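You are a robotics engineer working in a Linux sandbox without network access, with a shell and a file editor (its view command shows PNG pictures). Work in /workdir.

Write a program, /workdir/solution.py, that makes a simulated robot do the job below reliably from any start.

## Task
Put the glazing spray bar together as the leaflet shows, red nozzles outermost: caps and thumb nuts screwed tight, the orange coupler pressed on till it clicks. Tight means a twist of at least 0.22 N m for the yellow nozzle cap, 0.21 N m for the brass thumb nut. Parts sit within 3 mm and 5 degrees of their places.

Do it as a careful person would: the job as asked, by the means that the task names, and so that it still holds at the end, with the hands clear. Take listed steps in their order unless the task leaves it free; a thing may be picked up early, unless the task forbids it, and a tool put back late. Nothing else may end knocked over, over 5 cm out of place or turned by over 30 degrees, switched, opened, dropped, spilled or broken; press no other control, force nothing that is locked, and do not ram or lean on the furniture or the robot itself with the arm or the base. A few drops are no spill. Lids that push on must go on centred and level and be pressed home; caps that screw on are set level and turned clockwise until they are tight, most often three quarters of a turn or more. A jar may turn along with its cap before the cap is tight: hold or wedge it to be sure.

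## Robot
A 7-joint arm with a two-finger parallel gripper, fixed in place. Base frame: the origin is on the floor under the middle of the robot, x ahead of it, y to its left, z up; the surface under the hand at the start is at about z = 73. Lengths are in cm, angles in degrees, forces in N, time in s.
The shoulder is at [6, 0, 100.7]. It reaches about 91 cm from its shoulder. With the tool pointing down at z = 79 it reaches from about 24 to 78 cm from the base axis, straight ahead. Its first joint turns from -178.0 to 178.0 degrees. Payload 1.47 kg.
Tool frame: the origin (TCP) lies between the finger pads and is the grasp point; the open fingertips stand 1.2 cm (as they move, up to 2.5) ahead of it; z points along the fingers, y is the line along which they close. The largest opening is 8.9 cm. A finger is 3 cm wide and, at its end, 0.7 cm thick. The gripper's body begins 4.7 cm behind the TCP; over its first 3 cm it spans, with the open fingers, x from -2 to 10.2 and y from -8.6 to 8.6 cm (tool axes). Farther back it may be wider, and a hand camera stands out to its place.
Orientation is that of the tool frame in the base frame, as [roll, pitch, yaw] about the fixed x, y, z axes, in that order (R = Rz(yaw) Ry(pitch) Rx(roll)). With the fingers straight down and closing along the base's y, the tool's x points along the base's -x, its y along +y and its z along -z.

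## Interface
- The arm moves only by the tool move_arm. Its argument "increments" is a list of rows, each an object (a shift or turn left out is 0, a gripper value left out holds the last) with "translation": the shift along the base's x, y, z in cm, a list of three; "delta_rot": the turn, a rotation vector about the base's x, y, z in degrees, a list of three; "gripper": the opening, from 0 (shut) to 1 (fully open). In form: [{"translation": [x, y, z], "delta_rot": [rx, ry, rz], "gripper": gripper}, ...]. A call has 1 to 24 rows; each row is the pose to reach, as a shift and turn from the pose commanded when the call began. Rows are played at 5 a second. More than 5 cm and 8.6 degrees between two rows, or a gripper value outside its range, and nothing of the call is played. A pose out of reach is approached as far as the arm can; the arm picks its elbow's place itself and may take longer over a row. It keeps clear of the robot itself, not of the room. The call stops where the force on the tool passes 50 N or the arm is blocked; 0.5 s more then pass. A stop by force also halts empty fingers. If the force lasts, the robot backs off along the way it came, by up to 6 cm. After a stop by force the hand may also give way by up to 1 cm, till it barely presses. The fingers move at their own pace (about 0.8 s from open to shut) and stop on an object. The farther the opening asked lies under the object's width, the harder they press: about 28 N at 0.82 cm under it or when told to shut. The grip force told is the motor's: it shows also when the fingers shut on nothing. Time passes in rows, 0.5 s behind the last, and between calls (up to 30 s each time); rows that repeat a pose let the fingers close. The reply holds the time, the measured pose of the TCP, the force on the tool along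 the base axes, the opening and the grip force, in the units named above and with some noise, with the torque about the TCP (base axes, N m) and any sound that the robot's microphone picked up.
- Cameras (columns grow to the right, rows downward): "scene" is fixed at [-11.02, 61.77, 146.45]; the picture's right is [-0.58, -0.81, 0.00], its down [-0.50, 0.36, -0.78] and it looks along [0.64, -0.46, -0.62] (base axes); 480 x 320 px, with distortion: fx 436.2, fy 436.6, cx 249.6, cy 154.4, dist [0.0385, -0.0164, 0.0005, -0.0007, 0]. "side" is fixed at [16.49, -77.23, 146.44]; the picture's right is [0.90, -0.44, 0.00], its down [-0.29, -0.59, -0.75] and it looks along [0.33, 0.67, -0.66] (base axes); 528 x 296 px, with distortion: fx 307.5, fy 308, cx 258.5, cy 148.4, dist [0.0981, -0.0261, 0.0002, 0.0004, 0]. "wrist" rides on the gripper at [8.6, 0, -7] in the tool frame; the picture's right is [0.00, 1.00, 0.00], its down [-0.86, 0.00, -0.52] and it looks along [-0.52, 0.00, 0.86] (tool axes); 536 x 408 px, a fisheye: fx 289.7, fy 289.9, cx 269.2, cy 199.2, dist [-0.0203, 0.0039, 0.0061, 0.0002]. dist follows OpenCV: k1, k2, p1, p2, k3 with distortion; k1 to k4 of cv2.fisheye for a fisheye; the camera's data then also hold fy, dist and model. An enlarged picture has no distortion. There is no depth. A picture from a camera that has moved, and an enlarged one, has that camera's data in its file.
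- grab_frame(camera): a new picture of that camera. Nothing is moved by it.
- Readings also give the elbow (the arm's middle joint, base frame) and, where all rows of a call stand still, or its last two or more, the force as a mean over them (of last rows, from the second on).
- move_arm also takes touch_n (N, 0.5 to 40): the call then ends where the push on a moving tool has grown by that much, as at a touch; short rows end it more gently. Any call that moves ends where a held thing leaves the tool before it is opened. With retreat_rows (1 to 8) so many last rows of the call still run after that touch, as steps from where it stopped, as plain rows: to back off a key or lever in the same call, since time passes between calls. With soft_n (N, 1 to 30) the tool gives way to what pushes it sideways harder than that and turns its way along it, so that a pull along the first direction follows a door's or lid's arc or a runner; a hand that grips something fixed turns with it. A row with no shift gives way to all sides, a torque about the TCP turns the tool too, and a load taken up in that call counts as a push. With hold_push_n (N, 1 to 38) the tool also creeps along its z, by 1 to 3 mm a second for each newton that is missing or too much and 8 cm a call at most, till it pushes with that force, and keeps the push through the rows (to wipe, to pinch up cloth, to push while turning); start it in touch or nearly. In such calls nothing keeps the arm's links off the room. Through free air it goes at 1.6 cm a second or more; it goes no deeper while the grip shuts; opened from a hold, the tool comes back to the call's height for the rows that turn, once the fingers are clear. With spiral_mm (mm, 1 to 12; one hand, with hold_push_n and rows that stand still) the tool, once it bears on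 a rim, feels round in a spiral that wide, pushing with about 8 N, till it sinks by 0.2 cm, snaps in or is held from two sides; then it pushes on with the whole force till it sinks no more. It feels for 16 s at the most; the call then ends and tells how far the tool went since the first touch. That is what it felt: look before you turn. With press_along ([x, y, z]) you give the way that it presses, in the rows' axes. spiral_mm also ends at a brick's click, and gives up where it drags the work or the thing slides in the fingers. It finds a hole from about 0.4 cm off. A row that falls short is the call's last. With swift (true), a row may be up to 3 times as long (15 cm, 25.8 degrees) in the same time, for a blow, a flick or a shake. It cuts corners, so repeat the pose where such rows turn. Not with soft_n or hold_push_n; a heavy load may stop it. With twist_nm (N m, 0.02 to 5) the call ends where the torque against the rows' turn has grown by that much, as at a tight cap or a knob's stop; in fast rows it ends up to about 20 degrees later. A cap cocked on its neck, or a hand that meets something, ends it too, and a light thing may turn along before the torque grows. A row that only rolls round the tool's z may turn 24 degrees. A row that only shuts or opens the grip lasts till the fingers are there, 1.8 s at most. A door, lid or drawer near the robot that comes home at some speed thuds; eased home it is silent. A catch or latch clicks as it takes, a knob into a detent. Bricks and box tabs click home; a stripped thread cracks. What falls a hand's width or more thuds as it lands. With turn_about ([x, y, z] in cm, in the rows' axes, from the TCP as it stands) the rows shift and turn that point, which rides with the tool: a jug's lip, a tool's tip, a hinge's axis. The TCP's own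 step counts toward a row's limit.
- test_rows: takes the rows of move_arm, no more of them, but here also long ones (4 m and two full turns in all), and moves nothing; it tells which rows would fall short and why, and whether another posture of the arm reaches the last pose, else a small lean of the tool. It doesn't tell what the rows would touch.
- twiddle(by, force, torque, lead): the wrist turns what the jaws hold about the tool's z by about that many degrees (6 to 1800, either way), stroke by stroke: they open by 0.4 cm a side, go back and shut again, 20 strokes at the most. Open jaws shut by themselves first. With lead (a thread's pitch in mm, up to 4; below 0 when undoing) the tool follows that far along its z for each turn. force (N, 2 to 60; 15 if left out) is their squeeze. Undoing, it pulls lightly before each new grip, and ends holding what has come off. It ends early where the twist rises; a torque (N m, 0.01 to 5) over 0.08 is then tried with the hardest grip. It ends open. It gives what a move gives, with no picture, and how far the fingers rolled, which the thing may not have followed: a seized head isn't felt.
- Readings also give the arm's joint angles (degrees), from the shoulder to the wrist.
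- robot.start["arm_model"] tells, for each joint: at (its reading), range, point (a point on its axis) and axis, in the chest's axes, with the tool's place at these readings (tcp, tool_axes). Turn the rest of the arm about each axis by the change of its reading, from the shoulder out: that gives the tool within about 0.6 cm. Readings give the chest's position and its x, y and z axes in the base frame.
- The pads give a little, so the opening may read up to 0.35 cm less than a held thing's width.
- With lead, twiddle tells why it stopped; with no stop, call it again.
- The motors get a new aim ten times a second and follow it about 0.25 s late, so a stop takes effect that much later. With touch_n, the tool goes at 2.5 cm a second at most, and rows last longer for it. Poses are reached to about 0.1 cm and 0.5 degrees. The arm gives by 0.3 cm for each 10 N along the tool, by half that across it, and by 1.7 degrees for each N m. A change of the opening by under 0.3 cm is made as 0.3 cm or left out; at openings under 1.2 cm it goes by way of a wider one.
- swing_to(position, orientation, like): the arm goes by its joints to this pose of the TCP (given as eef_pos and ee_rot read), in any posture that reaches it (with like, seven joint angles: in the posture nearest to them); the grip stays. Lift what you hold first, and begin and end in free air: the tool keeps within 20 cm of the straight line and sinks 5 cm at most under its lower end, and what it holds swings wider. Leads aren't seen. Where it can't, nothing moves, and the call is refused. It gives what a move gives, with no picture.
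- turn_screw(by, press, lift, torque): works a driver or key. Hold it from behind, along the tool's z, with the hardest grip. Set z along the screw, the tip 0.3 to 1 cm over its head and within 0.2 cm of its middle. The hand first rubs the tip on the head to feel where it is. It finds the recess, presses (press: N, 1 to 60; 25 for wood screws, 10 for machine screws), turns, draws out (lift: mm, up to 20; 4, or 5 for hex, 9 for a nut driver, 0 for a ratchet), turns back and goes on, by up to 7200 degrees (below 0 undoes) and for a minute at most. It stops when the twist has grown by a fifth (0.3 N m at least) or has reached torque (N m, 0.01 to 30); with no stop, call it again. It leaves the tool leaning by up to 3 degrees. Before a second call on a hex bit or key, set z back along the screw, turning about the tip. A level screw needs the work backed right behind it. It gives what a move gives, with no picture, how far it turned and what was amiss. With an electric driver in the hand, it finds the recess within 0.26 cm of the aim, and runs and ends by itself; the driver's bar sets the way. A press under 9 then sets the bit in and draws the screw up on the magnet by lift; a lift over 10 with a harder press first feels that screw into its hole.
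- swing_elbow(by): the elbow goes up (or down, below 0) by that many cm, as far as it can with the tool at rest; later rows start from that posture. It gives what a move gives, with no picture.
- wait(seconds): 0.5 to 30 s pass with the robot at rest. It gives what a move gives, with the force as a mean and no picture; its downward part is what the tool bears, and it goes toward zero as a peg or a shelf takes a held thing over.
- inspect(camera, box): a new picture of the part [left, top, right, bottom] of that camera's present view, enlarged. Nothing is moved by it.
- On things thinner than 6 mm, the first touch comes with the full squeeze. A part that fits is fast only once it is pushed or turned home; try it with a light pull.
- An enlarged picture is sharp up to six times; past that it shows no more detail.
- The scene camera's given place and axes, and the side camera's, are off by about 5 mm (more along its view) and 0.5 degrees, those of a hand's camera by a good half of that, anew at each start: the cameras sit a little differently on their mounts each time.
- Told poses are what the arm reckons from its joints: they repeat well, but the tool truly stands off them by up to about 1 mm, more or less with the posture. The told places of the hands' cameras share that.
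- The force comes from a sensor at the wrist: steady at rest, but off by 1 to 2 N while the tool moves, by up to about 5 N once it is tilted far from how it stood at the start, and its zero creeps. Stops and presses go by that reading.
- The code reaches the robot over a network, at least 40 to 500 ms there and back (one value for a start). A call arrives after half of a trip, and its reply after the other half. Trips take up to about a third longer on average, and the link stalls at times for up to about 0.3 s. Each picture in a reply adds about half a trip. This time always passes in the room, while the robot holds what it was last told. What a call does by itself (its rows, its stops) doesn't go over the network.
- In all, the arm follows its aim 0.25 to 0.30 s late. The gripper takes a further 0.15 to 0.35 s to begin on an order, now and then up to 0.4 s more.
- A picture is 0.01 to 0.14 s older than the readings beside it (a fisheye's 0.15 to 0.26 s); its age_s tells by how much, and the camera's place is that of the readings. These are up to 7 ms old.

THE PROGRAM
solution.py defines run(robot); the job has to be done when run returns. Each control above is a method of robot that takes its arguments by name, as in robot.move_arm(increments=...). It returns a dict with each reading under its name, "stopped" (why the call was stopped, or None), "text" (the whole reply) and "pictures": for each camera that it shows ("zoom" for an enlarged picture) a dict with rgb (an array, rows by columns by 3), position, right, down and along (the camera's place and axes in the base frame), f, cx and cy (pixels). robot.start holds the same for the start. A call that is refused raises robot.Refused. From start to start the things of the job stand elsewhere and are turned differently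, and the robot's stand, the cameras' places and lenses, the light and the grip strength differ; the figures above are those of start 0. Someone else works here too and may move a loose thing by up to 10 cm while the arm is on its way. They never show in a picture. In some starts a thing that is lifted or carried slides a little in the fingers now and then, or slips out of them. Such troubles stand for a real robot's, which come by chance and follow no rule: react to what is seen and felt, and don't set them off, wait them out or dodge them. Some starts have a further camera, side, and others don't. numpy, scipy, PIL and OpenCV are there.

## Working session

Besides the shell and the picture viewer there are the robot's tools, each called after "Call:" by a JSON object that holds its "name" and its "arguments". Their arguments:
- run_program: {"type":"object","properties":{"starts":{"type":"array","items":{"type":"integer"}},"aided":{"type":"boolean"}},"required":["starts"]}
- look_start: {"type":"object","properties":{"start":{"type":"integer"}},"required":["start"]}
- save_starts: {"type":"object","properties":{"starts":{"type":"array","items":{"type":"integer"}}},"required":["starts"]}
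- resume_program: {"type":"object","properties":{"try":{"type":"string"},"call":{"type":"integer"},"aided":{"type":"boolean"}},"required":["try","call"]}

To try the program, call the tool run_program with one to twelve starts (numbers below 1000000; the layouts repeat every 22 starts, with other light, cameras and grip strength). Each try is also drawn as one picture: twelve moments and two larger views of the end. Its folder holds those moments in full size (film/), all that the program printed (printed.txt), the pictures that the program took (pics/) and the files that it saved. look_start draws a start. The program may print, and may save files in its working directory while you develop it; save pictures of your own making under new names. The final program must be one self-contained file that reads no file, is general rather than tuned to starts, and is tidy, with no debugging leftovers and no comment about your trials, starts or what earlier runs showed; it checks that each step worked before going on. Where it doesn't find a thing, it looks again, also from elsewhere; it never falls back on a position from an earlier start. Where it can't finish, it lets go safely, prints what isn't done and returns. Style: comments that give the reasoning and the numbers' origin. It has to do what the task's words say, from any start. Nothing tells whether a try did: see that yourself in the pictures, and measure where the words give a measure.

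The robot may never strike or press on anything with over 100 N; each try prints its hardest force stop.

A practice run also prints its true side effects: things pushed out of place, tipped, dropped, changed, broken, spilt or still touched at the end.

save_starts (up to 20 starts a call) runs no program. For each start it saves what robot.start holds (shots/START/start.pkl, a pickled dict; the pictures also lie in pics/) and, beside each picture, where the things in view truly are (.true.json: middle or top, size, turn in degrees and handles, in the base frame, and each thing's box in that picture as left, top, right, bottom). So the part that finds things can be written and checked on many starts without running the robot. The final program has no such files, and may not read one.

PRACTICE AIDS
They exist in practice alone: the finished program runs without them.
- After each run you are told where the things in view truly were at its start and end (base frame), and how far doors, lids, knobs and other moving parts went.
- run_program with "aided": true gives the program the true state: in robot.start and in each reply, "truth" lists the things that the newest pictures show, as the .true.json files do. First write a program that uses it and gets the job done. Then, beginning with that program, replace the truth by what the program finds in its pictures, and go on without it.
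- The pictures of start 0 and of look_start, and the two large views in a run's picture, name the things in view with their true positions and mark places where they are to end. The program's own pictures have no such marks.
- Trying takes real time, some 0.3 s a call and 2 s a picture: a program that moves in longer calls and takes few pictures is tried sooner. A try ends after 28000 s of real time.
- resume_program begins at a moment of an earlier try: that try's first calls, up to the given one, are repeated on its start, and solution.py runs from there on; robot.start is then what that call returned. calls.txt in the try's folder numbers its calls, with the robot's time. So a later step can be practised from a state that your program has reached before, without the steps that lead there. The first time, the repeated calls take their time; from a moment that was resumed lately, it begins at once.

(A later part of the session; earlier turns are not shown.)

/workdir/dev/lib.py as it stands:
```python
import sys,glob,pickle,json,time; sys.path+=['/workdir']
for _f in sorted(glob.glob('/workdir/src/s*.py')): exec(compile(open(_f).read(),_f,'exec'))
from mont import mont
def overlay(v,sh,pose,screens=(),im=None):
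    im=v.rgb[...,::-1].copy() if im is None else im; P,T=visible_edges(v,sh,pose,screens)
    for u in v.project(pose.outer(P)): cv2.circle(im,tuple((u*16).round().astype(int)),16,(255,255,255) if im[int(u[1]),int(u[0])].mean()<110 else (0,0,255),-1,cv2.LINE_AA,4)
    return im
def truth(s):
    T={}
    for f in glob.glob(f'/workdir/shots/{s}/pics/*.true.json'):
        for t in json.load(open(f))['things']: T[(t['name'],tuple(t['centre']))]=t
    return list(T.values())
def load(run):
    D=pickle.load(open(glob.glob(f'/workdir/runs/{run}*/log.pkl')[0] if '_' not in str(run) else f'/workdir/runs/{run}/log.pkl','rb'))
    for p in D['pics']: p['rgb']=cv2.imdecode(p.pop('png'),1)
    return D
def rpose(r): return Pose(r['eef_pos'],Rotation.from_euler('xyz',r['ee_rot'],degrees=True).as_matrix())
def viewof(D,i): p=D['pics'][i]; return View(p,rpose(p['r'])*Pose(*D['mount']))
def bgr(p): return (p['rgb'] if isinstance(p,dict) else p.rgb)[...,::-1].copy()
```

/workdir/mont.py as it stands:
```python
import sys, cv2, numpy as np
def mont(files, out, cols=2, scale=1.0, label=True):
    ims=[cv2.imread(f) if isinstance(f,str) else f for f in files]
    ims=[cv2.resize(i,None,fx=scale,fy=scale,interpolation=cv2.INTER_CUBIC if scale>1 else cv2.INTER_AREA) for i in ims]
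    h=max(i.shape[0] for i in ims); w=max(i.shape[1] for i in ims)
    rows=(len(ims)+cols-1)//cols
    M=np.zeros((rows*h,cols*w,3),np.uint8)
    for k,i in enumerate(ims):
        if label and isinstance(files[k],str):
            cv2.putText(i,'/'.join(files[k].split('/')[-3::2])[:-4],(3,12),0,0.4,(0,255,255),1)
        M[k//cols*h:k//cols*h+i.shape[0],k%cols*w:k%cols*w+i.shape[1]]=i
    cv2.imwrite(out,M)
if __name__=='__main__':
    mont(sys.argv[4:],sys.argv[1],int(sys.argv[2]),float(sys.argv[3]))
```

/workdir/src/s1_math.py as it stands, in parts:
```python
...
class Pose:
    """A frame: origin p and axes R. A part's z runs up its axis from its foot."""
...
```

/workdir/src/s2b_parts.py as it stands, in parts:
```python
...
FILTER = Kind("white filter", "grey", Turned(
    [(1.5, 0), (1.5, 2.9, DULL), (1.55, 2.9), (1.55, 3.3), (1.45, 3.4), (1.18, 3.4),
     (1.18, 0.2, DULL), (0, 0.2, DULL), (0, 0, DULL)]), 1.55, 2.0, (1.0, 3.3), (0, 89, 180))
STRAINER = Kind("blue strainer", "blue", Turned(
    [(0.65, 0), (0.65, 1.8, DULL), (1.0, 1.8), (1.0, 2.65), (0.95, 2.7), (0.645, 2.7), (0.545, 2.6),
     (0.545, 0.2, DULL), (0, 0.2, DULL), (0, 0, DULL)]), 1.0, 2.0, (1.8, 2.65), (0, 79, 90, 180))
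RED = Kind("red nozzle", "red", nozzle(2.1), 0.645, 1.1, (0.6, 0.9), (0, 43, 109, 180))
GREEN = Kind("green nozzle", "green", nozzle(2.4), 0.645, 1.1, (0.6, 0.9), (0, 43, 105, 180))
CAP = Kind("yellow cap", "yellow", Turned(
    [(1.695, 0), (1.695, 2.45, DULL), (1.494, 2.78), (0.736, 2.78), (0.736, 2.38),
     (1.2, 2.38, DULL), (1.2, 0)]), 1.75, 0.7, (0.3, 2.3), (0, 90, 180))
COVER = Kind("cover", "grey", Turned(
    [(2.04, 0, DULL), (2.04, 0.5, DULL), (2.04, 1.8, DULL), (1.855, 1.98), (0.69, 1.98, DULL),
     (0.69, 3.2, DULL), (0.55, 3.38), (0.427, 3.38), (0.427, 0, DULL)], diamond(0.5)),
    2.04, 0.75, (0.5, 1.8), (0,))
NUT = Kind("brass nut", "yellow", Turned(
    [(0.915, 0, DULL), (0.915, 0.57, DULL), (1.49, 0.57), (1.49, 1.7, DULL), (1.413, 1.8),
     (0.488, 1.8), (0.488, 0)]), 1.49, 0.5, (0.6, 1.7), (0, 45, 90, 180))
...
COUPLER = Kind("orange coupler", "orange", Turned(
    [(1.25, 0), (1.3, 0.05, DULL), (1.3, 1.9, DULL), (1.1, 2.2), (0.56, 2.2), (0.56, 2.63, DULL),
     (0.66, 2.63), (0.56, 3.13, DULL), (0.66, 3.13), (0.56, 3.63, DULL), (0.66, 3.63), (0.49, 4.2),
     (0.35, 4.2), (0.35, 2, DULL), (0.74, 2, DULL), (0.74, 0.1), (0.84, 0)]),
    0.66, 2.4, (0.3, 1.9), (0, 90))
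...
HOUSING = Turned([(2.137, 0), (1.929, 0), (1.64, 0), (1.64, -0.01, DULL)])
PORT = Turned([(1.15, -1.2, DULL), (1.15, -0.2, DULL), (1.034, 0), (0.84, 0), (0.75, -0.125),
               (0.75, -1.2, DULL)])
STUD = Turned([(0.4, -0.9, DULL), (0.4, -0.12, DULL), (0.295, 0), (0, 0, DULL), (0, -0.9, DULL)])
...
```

```bash
cd /workdir && cat > tmp/q.py <<'E'
import sys; sys.path+=['dev']
from lib import *
D=load('010'); P=D['pics']
K={k.name:k.shape for k in(FILTER,STRAINER,RED,GREEN,CAP,COVER,NUT,COUPLER)}; K.update(housing=HOUSING,port=PORT,stud=STUD)
mont([overlay(viewof(D,i),K[P[i]['shape']],Pose(*P[i]['pose'])) for i in (66,68,73,75,77,80,81,82)],'tmp/a.png',4,.85)
E
python3 tmp/q.py
```

```text
(no output)
```

View /workdir/tmp/a.png

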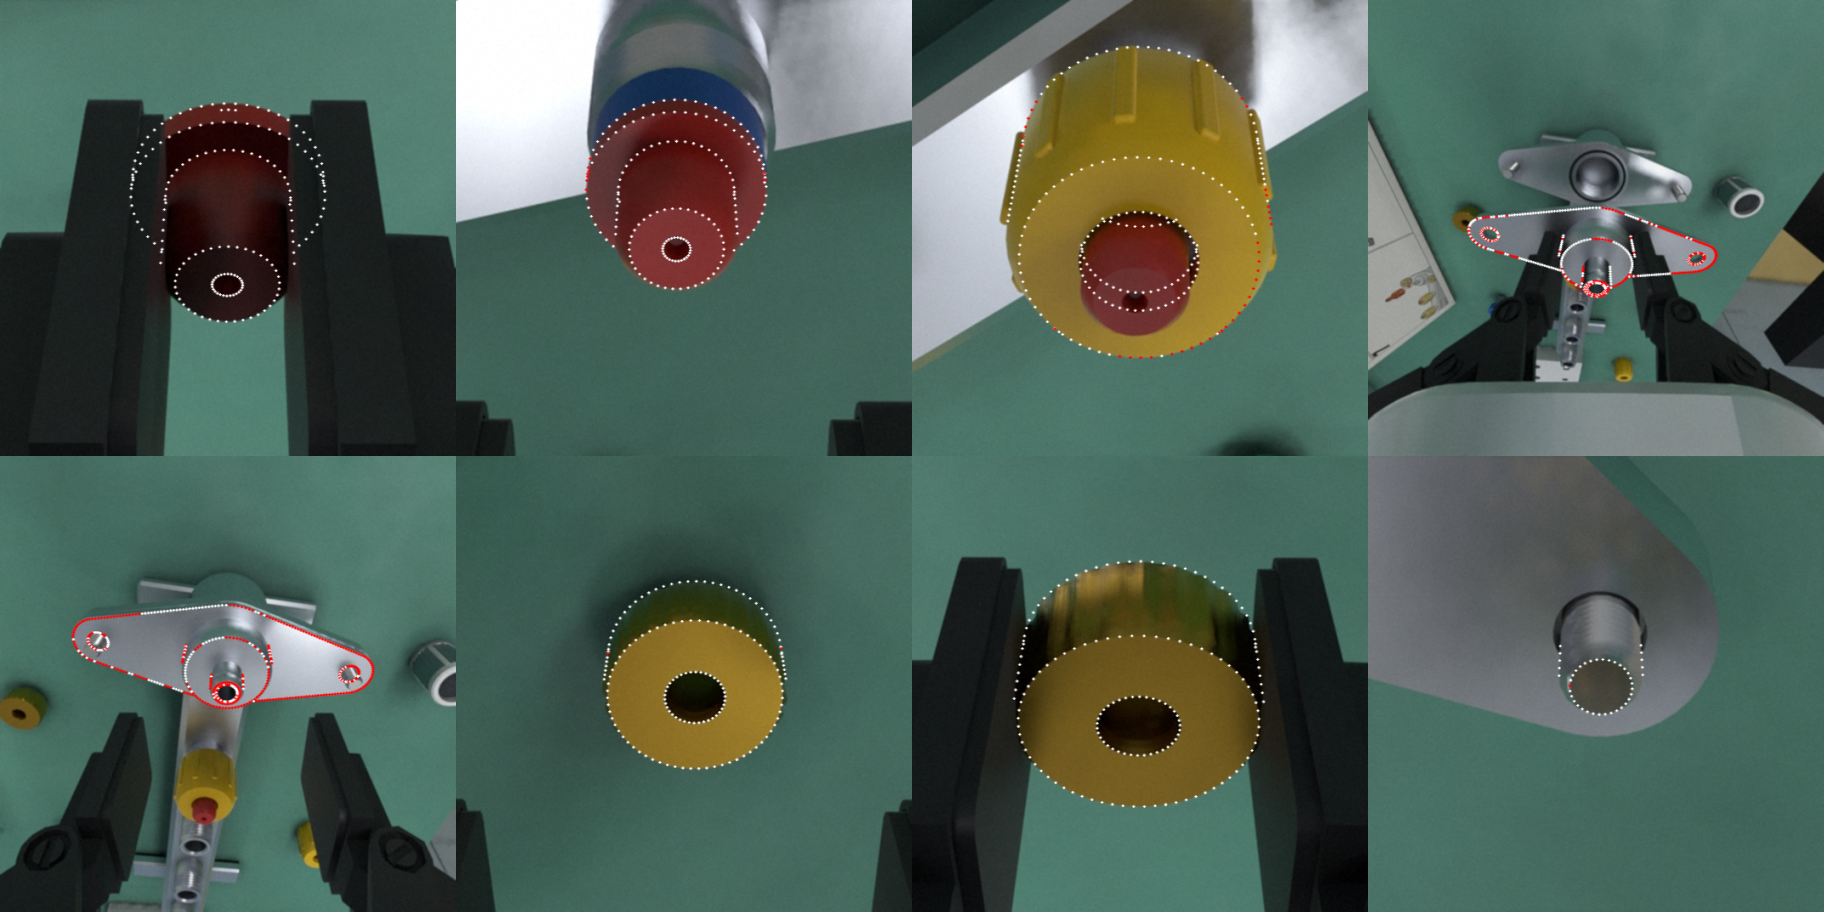

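```bash
cd /workdir && wc -l src/*.py dev/*.py
```

```text
    13 src/s0_head.py
    95 src/s1_math.py
    59 src/s2_shapes.py
   107 src/s2b_parts.py
   182 src/s3_view.py
    57 src/s5_kin.py
   160 src/s6_room.py
   178 src/s6b_survey.py
    53 src/s6c_examine.py
   149 src/s7_arm.py
   209 src/s8_plan.py
   380 src/s9_job.py
    83 dev/base.py
    30 dev/cal1.py
    15 dev/cal2.py
    27 dev/col.py
    34 dev/collect.py
    54 dev/dims.py
    29 dev/dims2.py
    29 dev/geo.py
    34 dev/hooks.py
    19 dev/lib.py
    46 dev/meas.py
    61 dev/mech1.py
    22 dev/spy.py
    12 dev/t1.py
    29 dev/t2.py
    35 dev/t3.py
  2201 total
```

```bash
cd /workdir && cat src/s0_head.py src/s1_math.py src/s2_shapes.py src/s2b_parts.py
```

```text
"""Puts the glazing spray bar together in the leaflet's order."""

from contextlib import suppress
from copy import copy
from functools import cached_property
from itertools import chain, product

import cv2
import numpy as np
from scipy.ndimage import gaussian_filter, maximum_filter
from scipy.optimize import least_squares
from scipy.sparse.csgraph import shortest_path
from scipy.spatial.transform import Rotation


# ---------------------------------------------------------------- small maths

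UP = np.array([0.0, 0.0, 1.0])


def unit(v):
    return v / max(np.linalg.norm(v), 1e-12)


def wrap(angle):
    return (angle + 180.0) % 360.0 - 180.0


def heading(v):
    return np.degrees(np.arctan2(v[1], v[0]))


def level(angle):
    """The horizontal unit vector with this heading."""
    return np.array([np.cos(np.radians(angle)), np.sin(np.radians(angle)), 0.0])


def turn(vector):
    """Rotation matrix of a rotation vector in degrees."""
    return cv2.Rodrigues(np.radians(np.asarray(vector, float)))[0]


def turn_vector(matrix):
    return Rotation.from_matrix(matrix).as_rotvec(degrees=True)


def angle_between(a, b):
    return np.degrees(np.arctan2(np.linalg.norm(np.cross(a, b)), np.dot(a, b)))


def swing(a, b):
    """The least rotation that takes direction a to direction b."""
    axis = np.cross(a, b)
    if np.linalg.norm(axis) < 1e-9:
        axis = np.cross(a, [0.6, 0.8, 0.0])
    return turn(unit(axis) * angle_between(a, b))


def across(a, b):
    """Horizontal distance."""
    return float(np.hypot(a[0] - b[0], a[1] - b[1]))


class Pose:
    """A frame: origin p and axes R. A part's z runs up its axis from its foot."""

    def __init__(self, p, R=None):
        self.p = np.array(p, float)
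        self.R = np.eye(3) if R is None else np.array(R, float)

    def __mul__(self, other):
        return Pose(self.p + self.R @ other.p, self.R @ other.R)

    def inverse(self):
        return Pose(-self.R.T @ self.p, self.R.T)

    def outer(self, points):
        return np.asarray(points, float) @ self.R.T + self.p

    def inner(self, points):
        return (np.asarray(points, float) - self.p) @ self.R

    def shifted(self, by):
        return Pose(self.p + by, self.R)

    def at(self, height):
        return self.p + height * self.axis

    @property
    def axis(self):
        return self.R[:, 2]

    @property
    def tilt(self):
        return angle_between(self.axis, UP)

    @property
    def yaw(self):
        return heading(self.R[:, 0])


def flat(p, yaw=0.0):
    return Pose(p, turn(UP * yaw))


def hand_axes(yaw, lean=0.0):
    """Fingers down, camera towards heading yaw. lean > 0 tips the camera's side down."""
    return turn(UP * yaw) @ np.diag([1.0, -1.0, -1.0]) @ turn([0.0, -lean, 0.0])


# ---------------------------------------------------------------- shapes

def circle(radius, height, centre=(0.0, 0.0), start=0.0, end=360.0):
    """Points and tangents along a level arc."""
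    count = max(6, int((end - start) / 360 * (24 + 30 * radius)))
    t = np.radians(start + (end - start) * (np.arange(count) + 0.5) / count)
    c, s = np.cos(t), np.sin(t)
    return (np.c_[centre[0] + radius * c, centre[1] + radius * s, 0 * t + height],
            np.c_[-s, c, 0 * t])


def segment(a, b, pitch=0.14):
    """Points and tangents along a straight edge."""
    a, b = np.array(a, float), np.array(b, float)
    count = max(2, int(np.linalg.norm(b - a) / pitch))
    t = (np.arange(count)[:, None] + 0.5) / count
    return a + t * (b - a), np.tile(unit(b - a), (count, 1))


def joined(pieces):
    return np.vstack([p[0] for p in pieces]), np.vstack([p[1] for p in pieces])


class Turned:
    """A turned part. section is its outline as (radius, height) corners, going up the
    outside and down the bore; a corner with a third entry shows no clean edge."""

    CELL = 0.01

    def __init__(self, section, more=()):
        self.section = np.array([c[:2] for c in section], float)
        self.radius, self.height = self.section.max(0)
        self.rims = joined([circle(*c) for c in section if len(c) == 2] + list(more))
        self.walls = [(a, b) for a, b in zip(self.section, self.section[1:]) if b[1] - a[1] > 0.25]
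        self.corner = np.array([0.0, self.section[:, 1].min()])
        cells = np.round((self.section - self.corner) / self.CELL).astype(np.int32)
        body = cv2.fillPoly(np.zeros(cells.max(0)[::-1] + 3, np.uint8), [cells], 1)
        self.body = cv2.erode(body, np.ones((5, 5), np.uint8))

    def edges(self, eye):
        """The rims, and the lines where the walls turn away from the eye."""
        pieces = [self.rims]
        for (r0, h0), (r1, h1) in self.walls:
            cosine = (r0 + (r1 - r0) / (h1 - h0) * (eye[2] - h0)) / (np.hypot(*eye[:2]) + 1e-9)
            if abs(cosine) < 0.9:
                for sign in (-1, 1):
                    out = level(heading(eye) + sign * np.degrees(np.arccos(cosine)))
                    pieces.append(segment(r0 * out + h0 * UP, r1 * out + h1 * UP))
        return joined(pieces)

    def hides(self, points, eye):
        way = eye - points
        way /= np.linalg.norm(way, axis=1, keepdims=True)
        steps = np.r_[0.04:0.4:0.04, 0.4:9.0:0.12]
        path = points[:, None] + way[:, None] * steps[None, :, None]
        places = np.dstack([np.hypot(path[..., 0], path[..., 1]), path[..., 2]])
        return sample(self.body, (places - self.corner) / self.CELL, True).any(1)


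# ---------------------------------------------------------------- the parts

# All sizes are in cm, measured on the parts in enlarged pictures.
DULL = "no clean edge"
STUD_SPAN = 6.08
PORTS_ALONG = (8.5, 15.0, 21.5, 28.0)
HOUSING_TOP, PORT_TOP, STUD_TOP = 6.1, 6.95, 7.65


def diamond(height):
    """The outline of the cover's plate, with its two holes."""
    hub, tip = 2.7, 1.14
    slant = np.degrees(np.arccos((hub - tip) / STUD_SPAN))
    pieces = []
    for yaw in (90.0, 270.0):
        end = STUD_SPAN * level(yaw)
        pieces += [circle(0.467, height, end), circle(tip, height, end, yaw - slant, yaw + slant),
                   circle(hub, height, start=yaw + slant, end=yaw + 180 - slant)]
        pieces += [segment(hub * out + height * UP, end + tip * out + height * UP)
                   for out in (level(yaw - slant), level(yaw + slant))]
    return pieces


def nozzle(height):
    return Turned([(0.45, 0), (0.45, 0.6, DULL), (1.0, 0.6), (1.0, 0.9), (0.645, 0.9),
                   (0.645, height - 0.16, DULL), (0.495, height), (0.145, height), (0.145, 0, DULL)])


class Kind:
    """A sort of part.

    Upright it is held at radius girth, with the fingertips at height tips over its foot.
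    Toppled it is held by its widest band, which lies between the two heights of band.
    rests are the tilts at which it can lie on the table.
    """

    def __init__(self, name, colour, section, girth, tips, band, rests):
        self.name, self.colour, self.shape = name, colour, section
        self.girth, self.tips, self.band, self.rests = girth, tips, band, rests
        self.height, self.radius = section.height, section.radius

    def foot_height(self, tilt):
        """How high its foot's middle is over the ground that it lies on with this tilt."""
        return (self.shape.section @ [np.sin(np.radians(tilt)), -np.cos(np.radians(tilt))]).max()


FILTER = Kind("white filter", "grey", Turned(
    [(1.5, 0), (1.5, 2.9, DULL), (1.55, 2.9), (1.55, 3.3), (1.45, 3.4), (1.18, 3.4),
     (1.18, 0.2, DULL), (0, 0.2, DULL), (0, 0, DULL)]), 1.55, 2.0, (1.0, 3.3), (0, 89, 180))
STRAINER = Kind("blue strainer", "blue", Turned(
    [(0.65, 0), (0.65, 1.8, DULL), (1.0, 1.8), (1.0, 2.65), (0.95, 2.7), (0.645, 2.7), (0.545, 2.6),
     (0.545, 0.2, DULL), (0, 0.2, DULL), (0, 0, DULL)]), 1.0, 2.0, (1.8, 2.65), (0, 79, 90, 180))
RED = Kind("red nozzle", "red", nozzle(2.1), 0.645, 1.1, (0.6, 0.9), (0, 43, 109, 180))
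GREEN = Kind("green nozzle", "green", nozzle(2.4), 0.645, 1.1, (0.6, 0.9), (0, 43, 105, 180))
CAP = Kind("yellow cap", "yellow", Turned(
    [(1.695, 0), (1.695, 2.45, DULL), (1.494, 2.78), (0.736, 2.78), (0.736, 2.38),
     (1.2, 2.38, DULL), (1.2, 0)]), 1.75, 0.7, (0.3, 2.3), (0, 90, 180))
COVER = Kind("cover", "grey", Turned(
    [(2.04, 0, DULL), (2.04, 0.5, DULL), (2.04, 1.8, DULL), (1.855, 1.98), (0.69, 1.98, DULL),
     (0.69, 3.2, DULL), (0.55, 3.38), (0.427, 3.38), (0.427, 0, DULL)], diamond(0.5)),
    2.04, 0.75, (0.5, 1.8), (0,))
NUT = Kind("brass nut", "yellow", Turned(
    [(0.915, 0, DULL), (0.915, 0.57, DULL), (1.49, 0.57), (1.49, 1.7, DULL), (1.413, 1.8),
     (0.488, 1.8), (0.488, 0)]), 1.49, 0.5, (0.6, 1.7), (0, 45, 90, 180))
# Held by its barbs, the coupler has the fingertips over its shoulder, where they can push.
COUPLER = Kind("orange coupler", "orange", Turned(
    [(1.25, 0), (1.3, 0.05, DULL), (1.3, 1.9, DULL), (1.1, 2.2), (0.56, 2.2), (0.56, 2.63, DULL),
     (0.66, 2.63), (0.56, 3.13, DULL), (0.66, 3.13), (0.56, 3.63, DULL), (0.66, 3.63), (0.49, 4.2),
     (0.35, 4.2), (0.35, 2, DULL), (0.74, 2, DULL), (0.74, 0.1), (0.84, 0)]),
    0.66, 2.4, (0.3, 1.9), (0, 90))

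# The openings and studs of the bar, each with its origin in its top face.
HOUSING = Turned([(2.137, 0), (1.929, 0), (1.64, 0), (1.64, -0.01, DULL)])
PORT = Turned([(1.15, -1.2, DULL), (1.15, -0.2, DULL), (1.034, 0), (0.84, 0), (0.75, -0.125),
               (0.75, -1.2, DULL)])
STUD = Turned([(0.4, -0.9, DULL), (0.4, -0.12, DULL), (0.295, 0), (0, 0, DULL), (0, -0.9, DULL)])


class Seat:
    """Where one part goes, in the bar's frame.

    home is the height of its foot when it is in place, thread how far screwing draws it
    down. The hand aims at the shape mark, which has its origin at height level. under is
    the seat whose part this one covers.
    """

    def __init__(self, kind, x, y, home, mark, height, under=None, thread=0.0):
        self.kind, self.under, self.thread = kind, under, thread
        self.home, self.mark, self.mark_at = Pose([x, y, home]), mark, Pose([x, y, height])
        self.mouth = max(height + mark.height, under.home.p[2] + under.kind.height if under else 0)
        self.done = False


def leaflet_steps():
    """The seats in the leaflet's order."""
    sieve = Seat(FILTER, 0, 0, HOUSING_TOP - 1.4, HOUSING, HOUSING_TOP)
    strainers = [Seat(STRAINER, x, 0, PORT_TOP - 1.8, PORT, PORT_TOP) for x in PORTS_ALONG]
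    nozzles = [Seat(kind, x, 0, PORT_TOP + 0.3, STRAINER.shape, PORT_TOP - 1.8, under)
               for kind, x, under in zip((RED, GREEN, GREEN, RED), PORTS_ALONG, strainers)]
    caps = [Seat(CAP, x, 0, PORT_TOP - 1.15, under.kind.shape, PORT_TOP + 0.3, under, 0.55)
            for x, under in zip(PORTS_ALONG, nozzles)]
    cover = Seat(COVER, 0, 0, HOUSING_TOP, HOUSING, HOUSING_TOP, sieve)
    nuts = [Seat(NUT, 0, y, HOUSING_TOP + 0.5, STUD, STUD_TOP, thread=0.5) for y in (-STUD_SPAN, STUD_SPAN)]
    coupler = Seat(COUPLER, 0, 0, HOUSING_TOP + 1.98, COVER.shape, HOUSING_TOP, cover)
    return [sieve, *strainers, *nozzles, *caps, cover, *nuts, coupler]
```

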